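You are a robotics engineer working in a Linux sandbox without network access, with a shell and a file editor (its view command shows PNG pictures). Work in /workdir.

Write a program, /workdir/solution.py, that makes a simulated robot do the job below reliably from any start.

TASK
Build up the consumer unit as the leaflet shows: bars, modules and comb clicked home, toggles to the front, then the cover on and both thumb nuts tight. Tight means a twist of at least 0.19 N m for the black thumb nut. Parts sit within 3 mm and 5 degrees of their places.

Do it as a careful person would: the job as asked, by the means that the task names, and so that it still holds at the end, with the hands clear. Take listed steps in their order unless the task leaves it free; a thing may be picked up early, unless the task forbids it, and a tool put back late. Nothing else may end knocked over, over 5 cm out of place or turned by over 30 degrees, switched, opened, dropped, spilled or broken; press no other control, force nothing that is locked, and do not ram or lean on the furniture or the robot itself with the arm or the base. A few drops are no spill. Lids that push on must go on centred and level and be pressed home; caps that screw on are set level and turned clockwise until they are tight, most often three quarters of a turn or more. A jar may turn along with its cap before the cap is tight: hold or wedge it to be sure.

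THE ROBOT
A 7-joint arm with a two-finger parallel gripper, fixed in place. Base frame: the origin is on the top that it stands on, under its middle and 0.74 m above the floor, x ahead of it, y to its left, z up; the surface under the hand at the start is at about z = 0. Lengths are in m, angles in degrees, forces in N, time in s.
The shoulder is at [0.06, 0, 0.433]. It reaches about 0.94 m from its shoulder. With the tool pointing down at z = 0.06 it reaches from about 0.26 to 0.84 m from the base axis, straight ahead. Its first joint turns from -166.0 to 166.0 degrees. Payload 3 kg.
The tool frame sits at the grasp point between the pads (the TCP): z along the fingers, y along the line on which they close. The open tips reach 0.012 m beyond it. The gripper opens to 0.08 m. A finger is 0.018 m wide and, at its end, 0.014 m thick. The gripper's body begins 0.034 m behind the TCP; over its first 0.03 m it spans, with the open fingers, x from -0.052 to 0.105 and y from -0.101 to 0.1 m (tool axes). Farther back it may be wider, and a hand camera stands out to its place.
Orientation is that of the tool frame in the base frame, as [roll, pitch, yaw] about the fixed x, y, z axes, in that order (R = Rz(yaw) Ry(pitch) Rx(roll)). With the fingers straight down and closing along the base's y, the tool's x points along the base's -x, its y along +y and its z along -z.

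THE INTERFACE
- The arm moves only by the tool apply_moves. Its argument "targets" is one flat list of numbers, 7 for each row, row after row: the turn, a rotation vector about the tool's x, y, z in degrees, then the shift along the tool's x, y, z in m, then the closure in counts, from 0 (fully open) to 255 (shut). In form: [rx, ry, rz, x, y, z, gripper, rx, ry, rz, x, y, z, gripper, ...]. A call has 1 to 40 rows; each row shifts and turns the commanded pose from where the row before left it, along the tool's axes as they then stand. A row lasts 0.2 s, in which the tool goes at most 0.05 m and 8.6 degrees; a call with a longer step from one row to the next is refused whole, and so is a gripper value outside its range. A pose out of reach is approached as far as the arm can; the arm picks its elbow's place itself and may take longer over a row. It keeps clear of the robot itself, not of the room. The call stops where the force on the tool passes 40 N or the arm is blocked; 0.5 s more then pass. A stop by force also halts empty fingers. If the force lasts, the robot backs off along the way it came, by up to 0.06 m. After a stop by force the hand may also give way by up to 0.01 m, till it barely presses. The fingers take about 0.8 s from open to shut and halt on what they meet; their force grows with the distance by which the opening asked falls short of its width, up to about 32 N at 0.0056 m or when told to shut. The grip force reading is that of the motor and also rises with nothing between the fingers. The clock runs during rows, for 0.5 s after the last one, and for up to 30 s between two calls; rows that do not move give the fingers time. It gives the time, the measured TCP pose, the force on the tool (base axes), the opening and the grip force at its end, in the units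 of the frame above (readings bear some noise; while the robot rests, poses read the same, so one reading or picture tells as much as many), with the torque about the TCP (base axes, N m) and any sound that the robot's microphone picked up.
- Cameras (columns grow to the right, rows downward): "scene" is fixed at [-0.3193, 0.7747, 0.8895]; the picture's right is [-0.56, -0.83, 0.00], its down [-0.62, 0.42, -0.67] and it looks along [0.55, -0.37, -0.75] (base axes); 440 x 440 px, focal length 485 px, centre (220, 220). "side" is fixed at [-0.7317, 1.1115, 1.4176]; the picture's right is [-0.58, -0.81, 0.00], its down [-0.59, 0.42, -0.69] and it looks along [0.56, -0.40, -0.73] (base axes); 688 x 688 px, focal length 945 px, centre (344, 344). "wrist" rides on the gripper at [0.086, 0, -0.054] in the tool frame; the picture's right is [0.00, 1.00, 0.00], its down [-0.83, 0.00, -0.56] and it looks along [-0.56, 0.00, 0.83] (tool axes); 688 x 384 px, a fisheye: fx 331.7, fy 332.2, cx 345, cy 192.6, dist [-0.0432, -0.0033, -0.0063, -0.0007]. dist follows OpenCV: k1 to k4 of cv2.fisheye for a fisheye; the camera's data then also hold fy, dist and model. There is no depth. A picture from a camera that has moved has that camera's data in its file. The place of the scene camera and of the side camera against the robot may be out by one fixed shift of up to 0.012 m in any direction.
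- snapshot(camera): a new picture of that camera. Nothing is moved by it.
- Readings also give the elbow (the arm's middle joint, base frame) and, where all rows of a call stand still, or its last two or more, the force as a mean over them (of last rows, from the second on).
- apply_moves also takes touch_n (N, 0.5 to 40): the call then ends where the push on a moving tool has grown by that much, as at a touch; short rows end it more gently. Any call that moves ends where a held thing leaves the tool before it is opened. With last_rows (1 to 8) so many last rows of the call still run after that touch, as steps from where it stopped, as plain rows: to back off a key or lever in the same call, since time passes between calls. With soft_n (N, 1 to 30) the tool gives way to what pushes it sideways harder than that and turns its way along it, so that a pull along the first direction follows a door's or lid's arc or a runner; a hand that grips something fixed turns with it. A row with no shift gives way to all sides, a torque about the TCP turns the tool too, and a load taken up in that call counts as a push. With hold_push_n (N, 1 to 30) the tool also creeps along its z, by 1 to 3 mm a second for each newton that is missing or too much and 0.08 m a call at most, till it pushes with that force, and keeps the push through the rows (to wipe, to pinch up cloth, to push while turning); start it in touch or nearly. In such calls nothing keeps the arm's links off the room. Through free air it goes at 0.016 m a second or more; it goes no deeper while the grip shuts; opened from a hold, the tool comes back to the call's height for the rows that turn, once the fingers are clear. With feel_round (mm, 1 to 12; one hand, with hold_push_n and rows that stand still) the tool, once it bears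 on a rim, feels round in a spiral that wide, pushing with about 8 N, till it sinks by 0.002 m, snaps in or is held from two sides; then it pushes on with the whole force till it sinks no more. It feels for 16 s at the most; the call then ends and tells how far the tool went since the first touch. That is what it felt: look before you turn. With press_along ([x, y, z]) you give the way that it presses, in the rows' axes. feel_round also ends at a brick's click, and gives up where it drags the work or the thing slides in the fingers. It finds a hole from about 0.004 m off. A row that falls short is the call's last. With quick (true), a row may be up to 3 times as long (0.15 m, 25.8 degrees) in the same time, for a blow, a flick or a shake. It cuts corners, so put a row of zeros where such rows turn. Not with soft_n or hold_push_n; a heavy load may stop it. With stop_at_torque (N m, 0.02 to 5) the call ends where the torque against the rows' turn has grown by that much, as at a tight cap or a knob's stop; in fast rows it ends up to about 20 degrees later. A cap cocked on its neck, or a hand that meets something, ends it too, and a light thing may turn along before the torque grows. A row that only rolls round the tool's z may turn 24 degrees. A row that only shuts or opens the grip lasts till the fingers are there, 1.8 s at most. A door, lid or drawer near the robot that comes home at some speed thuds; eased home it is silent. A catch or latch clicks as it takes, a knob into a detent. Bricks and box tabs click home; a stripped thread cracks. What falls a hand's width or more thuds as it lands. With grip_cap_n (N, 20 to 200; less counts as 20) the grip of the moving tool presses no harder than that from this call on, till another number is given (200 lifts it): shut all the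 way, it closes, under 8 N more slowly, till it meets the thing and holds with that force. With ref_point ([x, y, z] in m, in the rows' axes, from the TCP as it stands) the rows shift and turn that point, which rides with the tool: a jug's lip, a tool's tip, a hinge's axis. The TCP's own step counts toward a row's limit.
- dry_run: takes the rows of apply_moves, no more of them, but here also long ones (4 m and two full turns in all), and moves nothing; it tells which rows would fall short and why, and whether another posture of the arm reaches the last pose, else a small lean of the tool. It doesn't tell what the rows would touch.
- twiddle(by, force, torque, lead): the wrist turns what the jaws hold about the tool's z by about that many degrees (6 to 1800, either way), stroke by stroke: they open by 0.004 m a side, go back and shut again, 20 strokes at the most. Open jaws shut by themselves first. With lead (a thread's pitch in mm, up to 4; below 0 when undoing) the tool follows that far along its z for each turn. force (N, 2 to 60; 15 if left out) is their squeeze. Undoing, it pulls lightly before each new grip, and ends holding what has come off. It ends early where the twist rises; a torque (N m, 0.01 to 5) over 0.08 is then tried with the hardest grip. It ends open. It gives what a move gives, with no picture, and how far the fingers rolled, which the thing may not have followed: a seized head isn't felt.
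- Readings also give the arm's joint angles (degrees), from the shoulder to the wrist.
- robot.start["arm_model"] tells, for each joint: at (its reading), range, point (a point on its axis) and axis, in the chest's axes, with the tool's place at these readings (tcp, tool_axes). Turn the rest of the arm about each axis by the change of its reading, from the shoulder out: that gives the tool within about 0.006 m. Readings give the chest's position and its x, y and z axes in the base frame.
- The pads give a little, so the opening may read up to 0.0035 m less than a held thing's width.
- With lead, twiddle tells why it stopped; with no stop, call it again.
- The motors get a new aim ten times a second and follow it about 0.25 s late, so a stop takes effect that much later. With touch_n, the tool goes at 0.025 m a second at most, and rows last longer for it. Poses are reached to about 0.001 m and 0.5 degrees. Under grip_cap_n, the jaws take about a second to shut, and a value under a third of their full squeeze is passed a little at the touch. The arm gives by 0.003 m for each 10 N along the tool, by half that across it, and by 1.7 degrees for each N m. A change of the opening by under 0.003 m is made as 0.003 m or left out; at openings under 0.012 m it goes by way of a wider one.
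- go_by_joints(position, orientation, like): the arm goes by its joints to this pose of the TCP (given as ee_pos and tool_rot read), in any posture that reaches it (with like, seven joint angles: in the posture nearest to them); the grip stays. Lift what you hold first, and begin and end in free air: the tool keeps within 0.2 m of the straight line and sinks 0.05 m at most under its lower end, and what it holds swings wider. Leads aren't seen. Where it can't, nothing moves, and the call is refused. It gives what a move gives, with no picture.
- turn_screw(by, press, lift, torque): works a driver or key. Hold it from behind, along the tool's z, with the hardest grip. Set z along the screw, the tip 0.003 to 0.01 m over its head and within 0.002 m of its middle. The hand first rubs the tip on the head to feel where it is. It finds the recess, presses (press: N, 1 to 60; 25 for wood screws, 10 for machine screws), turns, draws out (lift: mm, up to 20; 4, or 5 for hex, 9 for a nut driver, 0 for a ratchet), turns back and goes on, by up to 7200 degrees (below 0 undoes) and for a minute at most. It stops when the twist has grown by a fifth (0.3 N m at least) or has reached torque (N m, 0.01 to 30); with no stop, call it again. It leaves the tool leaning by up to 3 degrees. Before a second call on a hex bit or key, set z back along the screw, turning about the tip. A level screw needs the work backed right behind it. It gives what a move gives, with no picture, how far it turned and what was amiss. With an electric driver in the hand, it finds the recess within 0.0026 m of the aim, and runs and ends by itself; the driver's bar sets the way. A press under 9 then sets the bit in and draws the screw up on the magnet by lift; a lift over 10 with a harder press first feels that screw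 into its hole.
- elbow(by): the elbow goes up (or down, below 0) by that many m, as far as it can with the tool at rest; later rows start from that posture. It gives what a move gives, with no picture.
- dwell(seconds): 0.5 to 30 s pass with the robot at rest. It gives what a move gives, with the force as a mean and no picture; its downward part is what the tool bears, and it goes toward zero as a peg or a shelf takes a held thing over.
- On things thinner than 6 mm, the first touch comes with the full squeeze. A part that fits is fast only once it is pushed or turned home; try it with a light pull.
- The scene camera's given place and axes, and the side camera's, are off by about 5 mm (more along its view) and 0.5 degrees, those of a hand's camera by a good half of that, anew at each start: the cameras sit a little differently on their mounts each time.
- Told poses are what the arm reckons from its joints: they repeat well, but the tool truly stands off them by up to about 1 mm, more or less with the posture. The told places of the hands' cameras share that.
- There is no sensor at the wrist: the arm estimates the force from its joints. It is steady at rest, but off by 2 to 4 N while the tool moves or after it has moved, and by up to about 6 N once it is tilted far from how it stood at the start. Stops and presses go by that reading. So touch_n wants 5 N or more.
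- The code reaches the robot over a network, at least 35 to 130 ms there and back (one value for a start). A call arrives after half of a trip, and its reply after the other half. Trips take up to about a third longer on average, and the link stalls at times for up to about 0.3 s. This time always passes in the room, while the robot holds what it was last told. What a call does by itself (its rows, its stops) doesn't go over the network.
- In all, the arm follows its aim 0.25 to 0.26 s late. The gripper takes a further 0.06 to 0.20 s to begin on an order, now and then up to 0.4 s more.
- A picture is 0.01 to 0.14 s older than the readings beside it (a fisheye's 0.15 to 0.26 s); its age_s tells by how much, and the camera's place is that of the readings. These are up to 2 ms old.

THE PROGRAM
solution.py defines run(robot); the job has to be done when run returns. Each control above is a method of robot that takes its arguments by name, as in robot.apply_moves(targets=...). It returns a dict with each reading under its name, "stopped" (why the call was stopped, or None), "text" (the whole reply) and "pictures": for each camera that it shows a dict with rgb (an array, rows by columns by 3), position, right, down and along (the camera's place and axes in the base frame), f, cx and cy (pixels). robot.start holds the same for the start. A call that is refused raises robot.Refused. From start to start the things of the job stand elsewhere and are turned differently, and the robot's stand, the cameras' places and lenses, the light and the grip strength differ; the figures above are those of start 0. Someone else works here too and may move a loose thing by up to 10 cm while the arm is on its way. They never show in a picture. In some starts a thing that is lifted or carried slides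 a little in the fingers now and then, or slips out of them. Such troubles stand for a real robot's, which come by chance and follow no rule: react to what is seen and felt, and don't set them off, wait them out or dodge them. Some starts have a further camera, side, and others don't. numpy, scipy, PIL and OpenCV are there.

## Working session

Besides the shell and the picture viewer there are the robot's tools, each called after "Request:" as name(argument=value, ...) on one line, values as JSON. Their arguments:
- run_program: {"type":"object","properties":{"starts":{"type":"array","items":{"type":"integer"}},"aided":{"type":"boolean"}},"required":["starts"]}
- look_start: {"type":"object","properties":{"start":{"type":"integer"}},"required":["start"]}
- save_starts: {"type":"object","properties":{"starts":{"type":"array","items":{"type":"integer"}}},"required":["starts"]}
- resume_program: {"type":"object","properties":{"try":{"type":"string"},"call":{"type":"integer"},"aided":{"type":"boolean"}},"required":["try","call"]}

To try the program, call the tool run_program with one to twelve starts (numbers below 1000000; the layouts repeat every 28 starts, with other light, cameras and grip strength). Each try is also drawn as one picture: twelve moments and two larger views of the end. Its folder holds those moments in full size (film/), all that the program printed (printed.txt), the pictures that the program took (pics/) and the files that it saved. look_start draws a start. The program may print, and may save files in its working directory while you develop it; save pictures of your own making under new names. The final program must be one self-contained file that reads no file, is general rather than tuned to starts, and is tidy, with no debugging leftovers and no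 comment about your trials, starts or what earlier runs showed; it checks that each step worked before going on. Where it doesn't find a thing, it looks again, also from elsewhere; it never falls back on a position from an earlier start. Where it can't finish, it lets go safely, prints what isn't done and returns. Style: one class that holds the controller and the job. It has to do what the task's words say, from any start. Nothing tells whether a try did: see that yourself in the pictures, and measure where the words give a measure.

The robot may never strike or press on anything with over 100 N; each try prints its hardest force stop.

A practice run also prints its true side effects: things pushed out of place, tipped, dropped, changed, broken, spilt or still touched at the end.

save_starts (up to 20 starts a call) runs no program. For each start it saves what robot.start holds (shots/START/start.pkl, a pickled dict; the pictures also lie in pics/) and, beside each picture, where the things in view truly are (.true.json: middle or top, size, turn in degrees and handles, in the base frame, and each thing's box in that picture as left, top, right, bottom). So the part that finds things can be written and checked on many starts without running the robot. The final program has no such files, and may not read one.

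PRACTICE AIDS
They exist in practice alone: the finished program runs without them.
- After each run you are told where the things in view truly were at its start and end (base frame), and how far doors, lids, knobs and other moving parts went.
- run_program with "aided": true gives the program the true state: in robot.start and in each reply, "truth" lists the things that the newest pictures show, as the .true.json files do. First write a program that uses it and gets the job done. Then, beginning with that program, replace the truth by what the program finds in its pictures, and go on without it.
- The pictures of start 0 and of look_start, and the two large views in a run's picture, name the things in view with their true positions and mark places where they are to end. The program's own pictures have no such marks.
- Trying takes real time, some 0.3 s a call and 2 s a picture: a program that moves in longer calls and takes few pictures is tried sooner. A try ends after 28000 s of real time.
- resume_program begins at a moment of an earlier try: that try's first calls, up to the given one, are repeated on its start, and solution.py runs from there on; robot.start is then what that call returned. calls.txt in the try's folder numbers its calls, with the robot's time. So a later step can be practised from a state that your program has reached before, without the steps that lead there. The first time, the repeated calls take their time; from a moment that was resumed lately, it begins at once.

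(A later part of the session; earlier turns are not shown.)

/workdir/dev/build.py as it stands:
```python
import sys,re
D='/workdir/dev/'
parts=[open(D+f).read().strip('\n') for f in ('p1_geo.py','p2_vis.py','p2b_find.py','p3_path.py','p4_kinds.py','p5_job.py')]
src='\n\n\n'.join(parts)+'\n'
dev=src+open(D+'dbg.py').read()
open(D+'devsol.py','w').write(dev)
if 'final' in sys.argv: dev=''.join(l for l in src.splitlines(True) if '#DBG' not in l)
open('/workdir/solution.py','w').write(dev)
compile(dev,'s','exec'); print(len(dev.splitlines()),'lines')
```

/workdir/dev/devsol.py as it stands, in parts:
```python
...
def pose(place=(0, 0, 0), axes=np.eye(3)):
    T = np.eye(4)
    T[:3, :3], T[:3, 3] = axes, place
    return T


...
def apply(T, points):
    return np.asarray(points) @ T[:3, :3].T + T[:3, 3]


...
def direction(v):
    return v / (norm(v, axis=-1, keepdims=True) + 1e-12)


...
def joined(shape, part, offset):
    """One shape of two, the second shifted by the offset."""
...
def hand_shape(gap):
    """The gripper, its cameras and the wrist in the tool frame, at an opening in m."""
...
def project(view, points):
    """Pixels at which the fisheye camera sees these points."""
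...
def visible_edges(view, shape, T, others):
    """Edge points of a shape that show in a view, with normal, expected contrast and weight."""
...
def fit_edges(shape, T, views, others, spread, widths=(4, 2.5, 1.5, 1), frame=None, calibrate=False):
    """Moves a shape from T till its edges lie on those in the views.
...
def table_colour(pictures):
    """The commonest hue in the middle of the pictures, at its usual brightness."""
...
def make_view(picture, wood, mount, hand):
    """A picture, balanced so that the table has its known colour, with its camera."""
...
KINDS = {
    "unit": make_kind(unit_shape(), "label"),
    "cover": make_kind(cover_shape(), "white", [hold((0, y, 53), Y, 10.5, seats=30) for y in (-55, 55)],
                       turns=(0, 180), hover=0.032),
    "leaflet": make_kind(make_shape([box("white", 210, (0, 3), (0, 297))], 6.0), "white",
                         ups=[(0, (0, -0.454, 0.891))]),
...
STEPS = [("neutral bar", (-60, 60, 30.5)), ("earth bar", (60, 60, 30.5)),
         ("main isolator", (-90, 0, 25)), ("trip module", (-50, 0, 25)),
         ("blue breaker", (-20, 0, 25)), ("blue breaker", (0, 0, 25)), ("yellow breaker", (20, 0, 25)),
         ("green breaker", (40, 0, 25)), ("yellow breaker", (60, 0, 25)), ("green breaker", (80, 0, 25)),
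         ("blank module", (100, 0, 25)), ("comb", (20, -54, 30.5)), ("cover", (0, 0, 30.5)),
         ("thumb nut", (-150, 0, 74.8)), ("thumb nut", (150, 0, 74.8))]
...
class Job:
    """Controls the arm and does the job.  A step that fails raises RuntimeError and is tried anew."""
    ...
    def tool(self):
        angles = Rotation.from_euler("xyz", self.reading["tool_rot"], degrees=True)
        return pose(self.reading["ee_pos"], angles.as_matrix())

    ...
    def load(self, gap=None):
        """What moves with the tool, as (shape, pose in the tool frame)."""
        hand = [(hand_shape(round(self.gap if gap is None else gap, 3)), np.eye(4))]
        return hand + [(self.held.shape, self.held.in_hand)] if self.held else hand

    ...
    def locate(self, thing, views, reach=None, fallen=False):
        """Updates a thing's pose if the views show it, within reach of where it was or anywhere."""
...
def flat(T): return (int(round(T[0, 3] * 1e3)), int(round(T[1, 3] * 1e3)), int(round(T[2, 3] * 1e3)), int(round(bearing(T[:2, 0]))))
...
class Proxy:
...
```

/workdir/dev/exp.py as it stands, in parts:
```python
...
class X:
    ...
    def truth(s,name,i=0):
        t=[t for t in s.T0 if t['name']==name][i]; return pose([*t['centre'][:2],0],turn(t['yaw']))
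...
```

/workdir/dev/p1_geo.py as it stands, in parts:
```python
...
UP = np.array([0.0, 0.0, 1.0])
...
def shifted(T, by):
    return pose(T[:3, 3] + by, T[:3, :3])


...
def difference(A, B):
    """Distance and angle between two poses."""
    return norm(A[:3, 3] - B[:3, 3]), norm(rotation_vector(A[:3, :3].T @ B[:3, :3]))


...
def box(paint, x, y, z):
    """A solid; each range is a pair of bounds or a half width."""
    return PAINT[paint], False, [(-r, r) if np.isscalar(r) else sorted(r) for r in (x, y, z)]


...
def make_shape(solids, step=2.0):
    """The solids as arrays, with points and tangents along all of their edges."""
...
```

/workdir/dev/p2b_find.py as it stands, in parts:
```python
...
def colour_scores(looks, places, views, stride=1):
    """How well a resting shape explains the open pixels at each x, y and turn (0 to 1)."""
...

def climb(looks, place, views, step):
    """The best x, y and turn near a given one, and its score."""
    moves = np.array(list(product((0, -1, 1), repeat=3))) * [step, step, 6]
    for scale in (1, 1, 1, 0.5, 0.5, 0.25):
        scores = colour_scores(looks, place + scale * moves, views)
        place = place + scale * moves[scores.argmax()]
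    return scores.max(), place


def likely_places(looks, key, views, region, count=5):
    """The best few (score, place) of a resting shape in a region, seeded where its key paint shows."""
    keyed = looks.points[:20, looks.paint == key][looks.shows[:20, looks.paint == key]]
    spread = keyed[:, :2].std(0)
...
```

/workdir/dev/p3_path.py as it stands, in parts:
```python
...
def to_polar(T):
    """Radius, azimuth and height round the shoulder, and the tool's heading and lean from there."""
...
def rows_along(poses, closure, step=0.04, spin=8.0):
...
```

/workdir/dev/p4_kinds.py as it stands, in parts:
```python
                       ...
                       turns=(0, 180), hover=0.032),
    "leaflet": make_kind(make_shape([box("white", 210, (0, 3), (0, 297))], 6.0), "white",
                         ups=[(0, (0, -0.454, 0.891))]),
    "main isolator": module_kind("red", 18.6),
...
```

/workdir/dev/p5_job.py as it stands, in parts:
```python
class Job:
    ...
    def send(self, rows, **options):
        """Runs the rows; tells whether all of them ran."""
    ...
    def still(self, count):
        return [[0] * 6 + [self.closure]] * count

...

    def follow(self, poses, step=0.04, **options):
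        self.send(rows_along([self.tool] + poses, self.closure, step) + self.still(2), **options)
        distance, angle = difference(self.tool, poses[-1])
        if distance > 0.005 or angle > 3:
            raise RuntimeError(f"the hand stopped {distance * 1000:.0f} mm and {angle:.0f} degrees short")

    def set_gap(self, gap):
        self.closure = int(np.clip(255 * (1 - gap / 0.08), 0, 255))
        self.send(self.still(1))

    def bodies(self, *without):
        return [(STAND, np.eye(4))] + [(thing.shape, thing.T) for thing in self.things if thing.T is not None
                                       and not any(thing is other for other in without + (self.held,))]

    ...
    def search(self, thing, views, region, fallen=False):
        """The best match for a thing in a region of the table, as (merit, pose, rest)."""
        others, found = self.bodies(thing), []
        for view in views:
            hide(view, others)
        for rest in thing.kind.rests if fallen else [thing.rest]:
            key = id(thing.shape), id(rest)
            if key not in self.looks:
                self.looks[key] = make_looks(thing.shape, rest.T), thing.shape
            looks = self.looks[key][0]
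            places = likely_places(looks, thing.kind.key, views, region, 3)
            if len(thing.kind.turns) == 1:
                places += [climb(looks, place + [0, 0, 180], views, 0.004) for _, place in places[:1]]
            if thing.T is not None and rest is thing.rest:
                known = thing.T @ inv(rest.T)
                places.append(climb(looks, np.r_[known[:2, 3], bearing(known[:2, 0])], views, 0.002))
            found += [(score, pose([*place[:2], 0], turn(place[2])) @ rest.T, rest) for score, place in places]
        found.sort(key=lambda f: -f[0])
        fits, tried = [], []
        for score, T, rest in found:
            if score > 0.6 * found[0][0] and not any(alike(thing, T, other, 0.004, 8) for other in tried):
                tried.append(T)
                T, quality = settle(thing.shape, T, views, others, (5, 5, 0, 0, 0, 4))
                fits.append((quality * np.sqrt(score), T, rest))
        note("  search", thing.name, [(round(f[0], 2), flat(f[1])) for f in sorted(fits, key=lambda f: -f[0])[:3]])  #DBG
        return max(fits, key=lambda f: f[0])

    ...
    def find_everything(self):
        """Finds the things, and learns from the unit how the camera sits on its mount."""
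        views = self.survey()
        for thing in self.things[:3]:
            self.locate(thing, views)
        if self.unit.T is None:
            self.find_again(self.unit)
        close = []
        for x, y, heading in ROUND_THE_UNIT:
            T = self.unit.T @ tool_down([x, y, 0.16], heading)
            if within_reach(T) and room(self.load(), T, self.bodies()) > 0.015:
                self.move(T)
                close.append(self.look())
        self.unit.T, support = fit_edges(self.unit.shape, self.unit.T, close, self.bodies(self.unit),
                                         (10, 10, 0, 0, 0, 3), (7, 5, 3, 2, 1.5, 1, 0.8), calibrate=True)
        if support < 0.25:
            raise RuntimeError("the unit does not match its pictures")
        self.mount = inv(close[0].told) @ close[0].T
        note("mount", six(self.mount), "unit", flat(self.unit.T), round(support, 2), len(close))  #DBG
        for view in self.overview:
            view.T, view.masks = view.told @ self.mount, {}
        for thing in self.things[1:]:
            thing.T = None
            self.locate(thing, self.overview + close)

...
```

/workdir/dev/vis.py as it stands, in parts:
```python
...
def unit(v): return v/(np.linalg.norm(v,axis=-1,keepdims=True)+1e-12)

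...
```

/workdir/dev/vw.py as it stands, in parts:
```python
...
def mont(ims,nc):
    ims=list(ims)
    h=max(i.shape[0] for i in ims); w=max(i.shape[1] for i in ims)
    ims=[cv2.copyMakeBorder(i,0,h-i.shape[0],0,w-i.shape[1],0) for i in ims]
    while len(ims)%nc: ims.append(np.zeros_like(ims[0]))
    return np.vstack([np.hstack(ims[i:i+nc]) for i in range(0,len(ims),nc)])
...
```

```bash
cd /workdir; cat > dev/tool.py <<'E'
import os,sys,pickle,glob; os.environ['ECHO']='1'
sys.path.insert(0,'/workdir/dev')
exec(open('/workdir/dev/devsol.py').read())
from vw import mont,up
def rec(run):
    d=glob.glob(f'/workdir/runs/{run}*')[0]; return pickle.load(open(d+'/rec.pkl','rb'))
def toolof(r): return pose(r['ee_pos'],Rotation.from_euler('xyz',r['tool_rot'],degrees=True).as_matrix())
def pics(R):
    out=[]; last=R['start']
    for i,(n,k,r) in enumerate(R['log']):
        if n=='snapshot': out.append(Record(pic=r['pictures']['wrist'],read=last,call=i,truth=r.get('truth')))
        elif isinstance(r,dict) and 'ee_pos' in r and n!='dry_run': last=r
    return out
def viewof(p,wood,mount): return make_view(p.pic,wood,mount,[(hand_shape(round(p.read['finger_gap']+.002,3)),toolof(p.read))])
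def overlay(view,bodies,k=2,others=[],col=(255,0,255)):
    im=cv2.resize(np.clip(view.image,0,255).astype(np.uint8),None,fx=k,fy=k,interpolation=cv2.INTER_CUBIC)
    for j,(sh,T) in enumerate(bodies):
        i=visible_edges(view,sh,T,others+[b for m,b in enumerate(bodies) if m!=j])[0]
        for u,v in project(view,apply(T,sh.points[i])): cv2.circle(im,(int((u+.5)*k),int((v+.5)*k)),0 if k<2 else 1,col,-1)
    return im[...,::-1]
def show(ims,nc=2,name='m'): cv2.imwrite(f'/workdir/v/{name}.png',mont(ims,nc))
class Replay:
    class Refused(Exception): pass
    def __init__(s,R,stop=None): s.start=R['start']; s.log=R['log']; s.i=0; s.stop=stop
    def __getattr__(s,name):
        def f(**k):
            if s.i==s.stop or s.i>=len(s.log): raise KeyboardInterrupt
            n,kk,r=s.log[s.i]; s.i+=1
            if n!=name: print('diverged',s.i,n,name); raise KeyboardInterrupt
            return r
        return f
def restore(R,k):
    """Job as at checkpoint k, fed from the record."""
    st=R['states'][k]; rp=Replay(R); job=Job(Proxy(rp)); job.mount,job.wood,job.closure=st['mount'],st['wood'],st['closure']
    left=list(job.things); job.things=[]
    for name,T,ri in st['things']:
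        t=next(t for t in left if t.name==name); left=[x for x in left if x is not t]; t.T=T; t.rest=t.kind.rests[ri]; job.things.append(t)
    for name,place in STEPS[:len(left)]: job.unit.shape=joined(job.unit.shape,KINDS[name].shape,np.divide(place,1000))
    P=pics(R); job.overview=[viewof(p,job.wood,job.mount) for p in P[:12]]
    rp.i=st['call']; job.robot.log=list(R['log'][:st['call']]); job.reading=[r for n,_,r in R['log'][:st['call']] if n not in('snapshot','dry_run')][-1]
    return job
def survey015(s):
    L=pickle.load(open(f'/workdir/runs/015_start{s}/log.pkl','rb')); T=pickle.load(open(f'/workdir/runs/015_start{s}/truth.pkl','rb'))
    return [Record(pic=l['pic'],read=l['read']) for l in L],T
E
cat dev/vw.py | head -20
cat > /tmp/a.py <<'E'
exec(open('/workdir/dev/tool.py').read())
ims=[]
for s in range(10):
    P,T=survey015(s); wood=table_colour([p.pic for p in P[:12]]); V=[viewof(p,wood,np.eye(4)) for p in P[:12]]
    job=Job(Record(start=P[0].read)); 
    for t in job.things[:3]: job.locate(t,V)
    L=job.things[2]; print(s,'rel',flat(inv(job.unit.T)@L.T) if L.T is not None else None,[ (t['centre'],t['yaw']) for t in T if t['name']=='consumer unit'])
    c=apply(job.unit.T,[0,.22,.1]); v=max(V,key=lambda v:direction(c-v.T[:3,3])@v.T[:3,2])
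    ims.append(overlay(v,[(t.shape,t.T) for t in job.things[:3] if t.T is not None],1))
show(ims,3)
E
python3 /tmp/a.py | sed 's/np.float64//g'
```

```text
import pickle,numpy as np,cv2,sys
def mont(ims,nc):
    ims=list(ims)
    h=max(i.shape[0] for i in ims); w=max(i.shape[1] for i in ims)
    ims=[cv2.copyMakeBorder(i,0,h-i.shape[0],0,w-i.shape[1],0) for i in ims]
    while len(ims)%nc: ims.append(np.zeros_like(ims[0]))
    return np.vstack([np.hstack(ims[i:i+nc]) for i in range(0,len(ims),nc)])
def up(rgb,k=2,flip=True):
    im=rgb[::-1,::-1,::-1] if flip else rgb[:,:,::-1]
    return cv2.resize(np.ascontiguousarray(im),None,fx=k,fy=k,interpolation=cv2.INTER_CUBIC)
  search unit [((0.46), (334, 300, 0, -94)), ((0.46), (334, 300, 0, -94)), ((0.45), (334, 300, 0, -94))]
  search cover [((0.68), (374, -51, 0, -179)), ((0.66), (374, -51, 0, -179))]
  search leaflet [((0.53), (536, 386, 1, -82)), ((0.38), (521, 486, 1, -82)), ((0.21), (667, 361, 1, 91))]
0 rel (-101, 194, 1, 13) [([0.334, 0.3, 0.045], -94.0)]
  search unit [((0.44), (453, -35, 0, -130)), ((0.4), (456, -38, 0, -133)), ((0.34), (457, -38, 0, 48))]
  search cover [((0.5), (192, -306, 0, 139)), ((0.09), (184, -381, 0, 20))]
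  search leaflet [((0.38), (662, -103, 1, -129)), ((0.2), (787, -14, 1, -143)), ((0.17), (404, -690, 1, -135))]
1 rel (-83, 204, 1, 2) [([0.458, -0.035, 0.045], -130.0)]
  search unit [((0.52), (452, -45, 0, -142)), ((0.51), (452, -45, 0, -142)), ((0.44), (452, -45, 0, 38))]
  search cover [((0.63), (156, -268, 0, -42)), ((0.32), (83, -201, 0, 138))]
  search leaflet [((0.49), (568, -158, 1, -129)), ((0.28), (594, -137, 1, -137)), ((0.2), (696, -149, 1, -169))]
2 rel (-22, 161, 1, 13) [([0.452, -0.044, 0.045], -142.0)]
  search unit [((0.41), (438, -19, 0, -132)), ((0.41), (438, -19, 0, -132)), ((0.41), (438, -20, 0, -132))]
  search cover [((0.58), (247, -368, 0, 133)), ((0.58), (247, -368, 0, -47)), ((0.13), (213, -458, 0, 23))]
  search leaflet [((0.47), (533, -161, 1, -129)), ((0.31), (470, -239, 1, -128)), ((0.24), (612, -108, 1, -147))]
3 rel (42, 165, 1, 3) [([0.439, -0.023, 0.045], -132.0)]
  search unit [((0.46), (365, 284, 0, -89)), ((0.46), (365, 284, 0, -89)), ((0.45), (365, 284, 0, -89))]
  search cover [((0.6), (393, -76, 0, 171)), ((0.24), (321, 29, 0, -99))]
  search leaflet [((0.3), (511, 476, 1, -82)), ((0.15), (-102, 607, 1, 90)), ((0.14), (-235, 671, 1, -82))]
4 rel (-189, 151, 1, 7) [([0.367, 0.283, 0.045], -89.0)]
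  search unit [((0.56), (359, 296, 0, -90)), ((0.56), (359, 296, 0, -90)), ((0.55), (359, 296, 0, -90))]
  search cover [((0.69), (497, -69, 0, 178)), ((0.14), (440, 3, 0, -107))]
  search leaflet [((0.5), (541, 310, 1, -97)), ((0.42), (539, 293, 1, -97)), ((0.22), (610, 301, 1, -78))]
5 rel (-13, 182, 1, -7) [([0.359, 0.295, 0.045], -90.0)]
  search unit [((0.4), (345, 306, 0, -92)), ((0.39), (345, 306, 0, -92)), ((0.34), (347, 306, 0, 88))]
  search cover [((0.6), (372, -106, 0, 21))]
  search leaflet [((0.47), (521, 260, 1, -84)), ((0.2), (654, 270, 1, 100)), ((0.19), (-240, 628, 1, -90))]
6 rel (39, 177, 1, 9) [([0.344, 0.306, 0.045], -92.0)]
  search unit [((0.4), (336, 295, 0, -93)), ((0.4), (336, 295, 0, -93)), ((0.33), (338, 295, 0, 87))]
  search cover [((0.51), (389, -56, 0, -180)), ((0.18), (309, 26, 0, -101))]
  search leaflet [((0.39), (508, 393, 1, -93)), ((0.33), (512, 502, 1, -94)), ((0.25), (646, 390, 1, 83))]
7 rel (-107, 166, 1, 0) [([0.334, 0.289, 0.045], -94.0)]
  search unit [((0.56), (472, -38, 0, -133)), ((0.54), (472, -38, 0, -133)), ((0.45), (472, -38, 0, 47))]
  search cover [((0.66), (182, -304, 0, -50)), ((0.09), (151, -374, 0, 2))]
  search leaflet [((0.42), (649, -112, 1, -134)), ((0.21), (729, -257, 1, 35)), ((0.08), (405, 816, 1, 160))]
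8 rel (-66, 180, 1, -1) [([0.472, -0.038, 0.045], -133.0)]
  search unit [((0.38), (451, -32, 0, -135)), ((0.37), (451, -32, 0, -135)), ((0.36), (452, -31, 0, -135))]
  search cover [((0.57), (169, -288, 0, 146))]
  search leaflet [((0.48), (568, -166, 1, -125)), ((0.27), (629, -75, 1, -127)), ((0.24), (680, -268, 1, 43))]
9 rel (11, 177, 1, 11) [([0.454, -0.029, 0.045], -134.0)]
```

View /workdir/v/m.png

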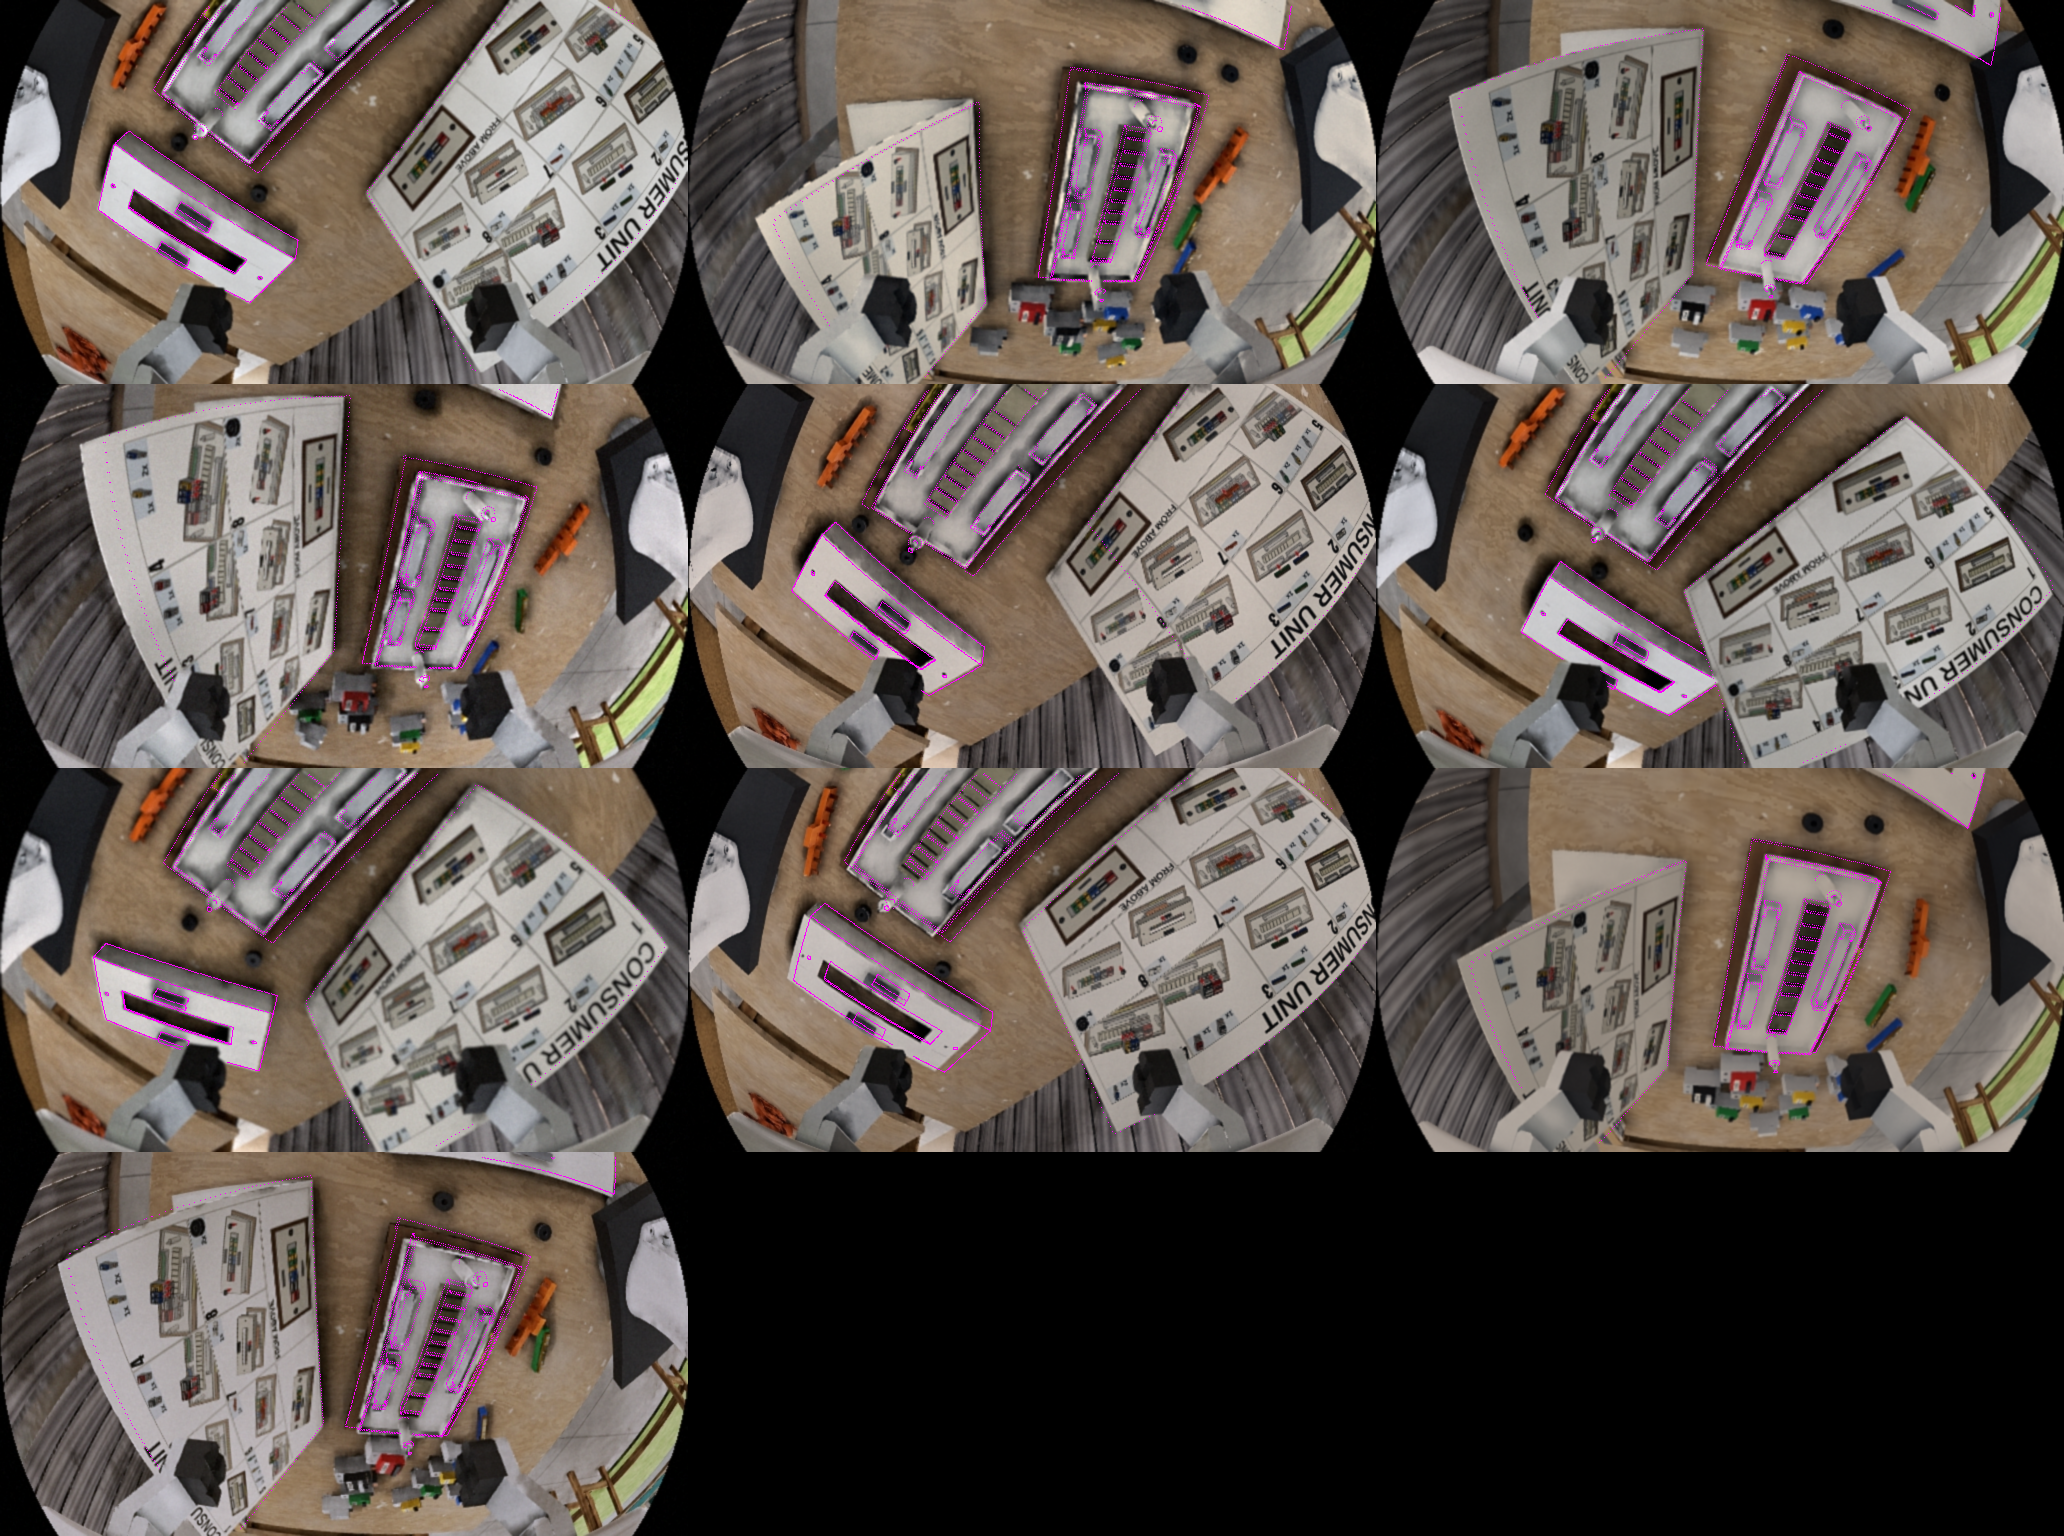

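```bash
cd /workdir; cat > /tmp/a.py <<'E'
exec(open('/workdir/dev/tool.py').read())
os.environ.pop('ECHO')
for s in (2,3,5,9):
    P,T=survey015(s); wood=table_colour([p.pic for p in P[:12]]); V=[viewof(p,wood,np.eye(4)) for p in P[:12]]
    job=Job(Record(start=P[0].read)); 
    for t in job.things[:3]: job.locate(t,V)
    L=job.things[2]
    for w,h in ((210,297),(210,305),(210,315),(215,315),(210,325)):
        sh=make_shape([box('white',w,(0,3),(0,h))],6.)
        Q,q=fit_edges(sh,L.T,V,job.bodies(L),(10,10,3,3,0,3),(8,6,4,3,2,1.5,1),frame=L.T)
        print(s,w,h,round(q,2),flat(Q),Q[2,:3].round(3),apply(Q,[0,0,h/1000])[2].round(3))
E
python3 /tmp/a.py | sed 's/np.float64//g'
```

```text
2 210 297 0.41 (568, -156, -1, -129) [ 0.   -0.5   0.87] 0.257
2 210 305 0.44 (567, -156, -2, -129) [ 0.   -0.5   0.87] 0.263
2 210 315 0.44 (563, -153, -10, -129) [ 0.   -0.5   0.87] 0.263
2 215 315 0.35 (564, -159, -13, -128) [-0.01 -0.5   0.87] 0.26
2 210 325 0.4 (568, -157, 1, -129) [ 0.   -0.5   0.87] 0.283
3 210 297 0.36 (532, -160, 6, -129) [-0.   -0.49  0.87] 0.264
3 210 305 0.36 (532, -160, 6, -129) [-0.   -0.5   0.87] 0.271
3 210 315 0.3 (527, -156, 0, -129) [-0.   -0.51  0.86] 0.272
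3 215 315 0.37 (533, -154, -2, -130) [ 0.01 -0.51  0.86] 0.269
3 210 325 0.35 (532, -160, 6, -129) [-0.   -0.5   0.87] 0.288
5 210 297 0.57 (540, 310, 6, -97) [-0.   -0.51  0.86] 0.262
5 210 305 0.57 (541, 310, 5, -97) [-0.   -0.5   0.87] 0.269
5 210 315 0.62 (532, 311, -8, -97) [-0.   -0.51  0.86] 0.264
5 215 315 0.47 (535, 316, -9, -97) [ 0.   -0.51  0.86] 0.263
5 210 325 0.58 (541, 310, 5, -97) [-0.   -0.5   0.86] 0.286
9 210 297 0.42 (568, -165, 3, -125) [ 0.   -0.46  0.89] 0.267
9 210 305 0.41 (568, -165, 2, -125) [ 0.   -0.46  0.89] 0.273
9 210 315 0.36 (558, -156, -9, -126) [ 0.01 -0.48  0.88] 0.267
9 215 315 0.31 (559, -163, -12, -124) [-0.   -0.48  0.88] 0.264
9 210 325 0.4 (568, -165, 3, -125) [ 0.   -0.46  0.89] 0.291
```

```bash
cd /workdir; cat > /tmp/a.py <<'E'
exec(open('/workdir/dev/tool.py').read())
R=rec('016')
for i,(n,k,r) in enumerate(R['log'][34:64],34):
    if n=='apply_moves': print(i,len(k['targets'])//7,{a:b for a,b in k.items() if a!='targets'},r['time_s'],to_polar(toolof(r)),r['wrist_force'],r['joint angles'],r['stopped'],[x for x in r if 'reach' in x])
    elif n=='dry_run': print(i,r['text'])
E
python3 /tmp/a.py | sed 's/np.float64//g' | cut -c1-250
```

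```text
34 every row is in reach
35 19 {} 103.9 [ 0.34 33.08  0.11 35.42 -0.24 -0.17] [1.8, -0.4, 1.0] [47.6, 21.0, -3.1, 158.2, 48.2, 1.1, -72.1] None []
37 every row is in reach
38 1 {} 105.2 [ 0.34 33.08  0.11 35.42 -0.24 -0.17] [2.0, -0.6, 1.2] [47.6, 21.0, -3.1, 158.2, 48.2, 1.1, -72.1] None []
39 10 {'touch_n': 12} 110.1 [ 0.34 33.26  0.02 35.24  0.11  0.2 ] [1.4, -1.8, -1.4] [25.0, 43.3, 16.1, 148.5, 46.7, -15.0, -77.3] None []
40 1 {} 111.3 [ 0.34 33.28  0.02 35.22  0.11  0.2 ] [1.3, -0.3, 2.3] [25.1, 43.3, 16.1, 148.5, 46.7, -15.0, -77.3] None []
41 9 {} 113.6 [ 0.34 33.15  0.17 35.05  0.08  0.06] [0.6, -0.6, -0.4] [73.1, 6.0, -34.9, 164.8, 19.2, 10.9, -48.7] None []
42 14 {} 117.0 [ 0.5  -6.71  0.12 52.61  0.18  0.24] [-0.9, -2.4, -1.6] [27.3, 33.5, -28.2, 132.7, 42.9, 22.9, -83.2] None []
44 6 {} 119.1 [ 0.5  -6.66  0.06 52.06 -0.33  0.39] [0.9, 1.3, 1.4] [22.1, 42.8, -21.3, 127.6, 50.0, 18.4, -87.9] None []
46 3 {} 120.5 [ 0.5  -6.64  0.06 52.63 -0.33  0.88] [1.5, 1.7, 0.5] [22.1, 43.1, -21.5, 127.3, 49.4, 19.0, -87.9] None []
48 7 {'touch_n': 8} 122.7 [ 0.5  -6.67  0.05 52.67 -0.25  0.82] [-0.6, -0.3, 3.0] [21.0, 44.2, -20.2, 126.6, 50.1, 18.2, -88.6] stopped in row 7: the force on the tool changed by as much as was asked; the commanded pose now lies on the row's line, as
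49 8 {'hold_push_n': 24} 124.8 [ 0.5  -6.66  0.05 52.56 -0.21  0.54] [-8.5, 1.3, 23.5] [20.5, 44.3, -19.6, 126.6, 50.5, 17.6, -89.1] None []
50 1 {} 126.7 [ 0.5  -6.66  0.05 52.66 -0.22  0.54] [0.2, -0.7, 1.8] [20.4, 44.2, -19.5, 126.7, 50.4, 17.5, -89.0] None []
51 4 {} 128.0 [ 0.5  -6.67  0.09 52.67 -0.22  0.54] [0.5, -0.1, 0.9] [24.3, 38.1, -24.3, 130.3, 45.7, 20.7, -85.2] None []
52 1 {} 128.9 [ 0.5  -6.67  0.09 52.67 -0.22  0.54] [0.4, -0.4, 0.9] [24.3, 38.1, -24.3, 130.3, 45.7, 20.7, -85.2] None []
53 6 {} 130.7 [ 0.5  -6.7   0.16 52.7  -0.22  0.54] [1.2, -1.4, 0.8] [33.3, 27.7, -35.5, 135.0, 36.1, 27.1, -78.1] None []
54 22 {} 135.7 [  0.5    1.33   0.31 -90.03   0.1   -0.  ] [0.7, -0.6, -0.7] [86.1, 29.7, -86.3, 133.5, 39.2, 51.6, 62.3] None []
56 16 {} 139.5 [ 0.42 -6.72  0.31 -0.18 -0.1   0.1 ] [0.1, 0.7, 1.7] [112.3, 20.5, -117.1, 148.9, 26.5, 44.0, -19.3] None []
58 16 {} 143.3 [  0.5  -14.71   0.31  89.91  -0.2   -0.2 ] [2.8, -0.1, -0.8] [109.3, -3.3, -124.1, 136.1, -4.3, 42.0, -86.8] None []
60 33 {} 154.9 [  0.47 100.13   0.36 -89.83   0.1   -0.4 ] [1.5, 0.2, -0.1] [123.3, -9.4, -22.9, 139.0, -4.7, 49.3, 93.3] None []
61 1 {} 155.9 [  0.47 100.11   0.36 -90.32   0.1   -0.4 ] [2.8, -0.3, 0.8] [123.2, -9.4, -22.9, 139.0, -4.7, 49.3, 93.8] None []
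62 3 {} 157.0 [  0.47 100.13   0.36 -90.33   0.1   -0.4 ] [2.6, -0.3, 0.9] [123.2, -9.4, -22.9, 139.0, -4.7, 49.3, 93.8] None []
63 29 {} 163.4 [  0.5    1.58   0.31 -90.08  -0.    -0.  ] [1.9, -1.7, -1.7] [72.7, 6.1, -71.1, 135.6, 8.6, 42.7, 83.8] None []
```

```bash
cd /workdir; cat > dev/ed.py <<'E'
def sub(f,a,b):
    p='/workdir/dev/'+f; s=open(p).read()
    assert s.count(a)==1,(f,s.count(a),a[:60]); open(p,'w').write(s.replace(a,b))
def method(name,text,f='p5_job.py'):
    import re
    p='/workdir/dev/'+f; s=open(p).read()
    m=re.search(r'^    def '+name+r'\(.*?(?=^    def |^    @|^    # -----|^def |\Z)',s,re.S|re.M); assert m,name
    tail='\n\n\n' if s[m.end():].startswith('def ') else '\n\n'
    open(p,'w').write(s[:m.start()]+(text.strip('\n')+tail if text.strip() else '')+s[m.end():])
def func(f,name,text):
    import re
    p='/workdir/dev/'+f; s=open(p).read()
    m=re.search(r'^def '+name+r'\(.*?(?=^[A-Za-z#@]|\Z)',s[:],re.S|re.M)
    m=re.search(r'^def '+name+r'\(.*?\n(?=^[A-Za-z#@]|\Z)',s,re.S|re.M); assert m,name
    open(p,'w').write(s[:m.start()]+(text.strip('\n')+'\n\n\n' if text.strip() else '')+s[m.end():])
E
cat > /tmp/p.py <<'E'
exec(open('/workdir/dev/ed.py').read())
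sub('p4_kinds.py','(0, 3), (0, 297))], 6.0)','(0, 3), (0, 303))], 6.0)')
sub('p4_kinds.py','(0, -0.454, 0.891)','(0, -0.5, 0.866)')
func('p2b_find.py','climb','''
def climb(looks, place, views, step):
    """The best x, y and turn near a given one, and its score."""
    moves, scale = np.array(list(product((0, -1, 1), repeat=3))) * [step, step, 6], 1.0
    for _ in range(14):
        scores = colour_scores(looks, place + scale * moves, views)
        place = place + scale * moves[scores.argmax()]
        scale /= 1 if scores.argmax() else 2
        if scale < 0.25:
            break
    return scores.max(), place
''')
method('follow','''
    def follow(self, poses, step=0.04, **options):
        """Goes along the poses, and makes up for what the arm lags or gives at the end."""
        for poses in (poses, poses[-1:]):
            ran = self.send(rows_along([self.tool] + poses, self.closure, step) + self.still(2), **options)
            distance, angle = difference(self.tool, poses[-1])
            if not ran or distance < 0.0025 and angle < 1.5 or distance > 0.03:
                break
        if distance > 0.005 or angle > 3:
            raise RuntimeError(f"the hand stopped {distance * 1000:.0f} mm and {angle:.0f} degrees short")
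''')
method('let_go','''
    def let_go(self):
        """Takes the push off, opens the fingers and lifts them clear."""
        give = 0.0003 * self.reading["wrist_force"][2]
        if give > 0.002:
            self.send(rows_along([self.tool, shifted(self.tool, (give - 0.001) * UP)], self.closure))
        self.held = None
        self.set_gap(self.gap + 0.012)
        self.follow([shifted(self.tool, 0.05 * UP)], 0.025)
''')
sub('p5_job.py','[(round(f[0], 2), flat','[(round(float(f[0]), 2), flat')
sub('p5_job.py','''        for thing in self.things[1:]:
            thing.T = None
''','''        for thing in self.things[1:]:
''')
E
python3 /tmp/p.py && python3 dev/build.py
```

```text
1314 lines
```

Request:
run_program(starts=[12], aided=true)

```text
start 12: the program ran to its end; ended at 928 s after 501 calls; force stops 0; side effects: none; picture: runs/017_start12/film.png
truly, at the start (base frame, m): consumer unit middle [0.466, -0.059, 0.045], turned -134.0 degrees; white front cover middle [0.232, -0.355, 0.031], turned -35.0 degrees; main isolator middle [0.693, 0.062, 0.037], turned -153.0 degrees; trip module middle [0.749, 0.131, 0.037], turned -129.0 degrees; blue breaker middle [0.597, 0.146, 0.037], turned -152.0 degrees; blue breaker middle [0.487, 0.288, 0.037], turned -160.0 degrees; yellow breaker middle [0.576, 0.23, 0.037], turned -135.0 degrees; green breaker middle [0.606, 0.29, 0.037], turned -166.0 degrees; yellow breaker middle [0.518, 0.35, 0.037], turned -133.0 degrees; green breaker middle [0.676, 0.214, 0.037], turned -116.0 degrees; blank module middle [0.677, 0.341, 0.033], turned -150.0 degrees; blue neutral bar middle [0.349, 0.188, 0.013], turned -112.0 degrees; green earth bar middle [0.396, 0.069, 0.013], turned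 -147.0 degrees; orange busbar comb middle [0.241, 0.076, 0.02], turned -134.0 degrees; black thumb nut middle [0.216, -0.117, 0.008], turned -125.0 degrees; black thumb nut middle [0.351, -0.279, 0.008], turned -132.0 degrees
truly, at the end (base frame, m): consumer unit middle [0.468, -0.061, 0.045], turned -135.0 degrees; white front cover middle [0.468, -0.06, 0.062], turned 45.0 degrees; main isolator middle [0.532, 0.002, 0.062], turned -135.0 degrees; trip module middle [0.504, -0.026, 0.062], turned -135.0 degrees; blue breaker middle [0.468, -0.062, 0.062], turned -135.0 degrees; blue breaker middle [0.483, -0.048, 0.062], turned -135.0 degrees; yellow breaker middle [0.454, -0.076, 0.062], turned -135.0 degrees; green breaker middle [0.44, -0.09, 0.062], turned -135.0 degrees; yellow breaker middle [0.426, -0.104, 0.062], turned -135.0 degrees; green breaker middle [0.411, -0.118, 0.062], turned -135.0 degrees; blank module middle [0.397, -0.132, 0.058], turned -135.0 degrees; blue neutral bar middle [0.553, -0.062, 0.043], turned -135.0 degrees; green earth bar middle [0.467, -0.146, 0.043], turned -135.0 degrees; orange busbar comb middle [0.421, -0.042, 0.05], turned -135.0 degrees; black thumb nut middle [0.216, -0.117, 0.008], turned -125.0 degrees; black thumb nut middle [0.562, 0.05, 0.086], turned -119.0 degrees
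Setback: the fingers closed to 0 mm on the earth bar.
Setback: the thumb nut does not get tight.
Setback: the hand cannot get at the thumb nut.
Setback: the hand cannot get at the thumb nut.
Setback: the hand cannot get at the thumb nut.
Setback: the hand cannot get at the thumb nut.
Stopped: the thumb nut could not be fitted. Not fitted: thumb nut, thumb nut.
time 928.1 calls 501 cpu 105
```

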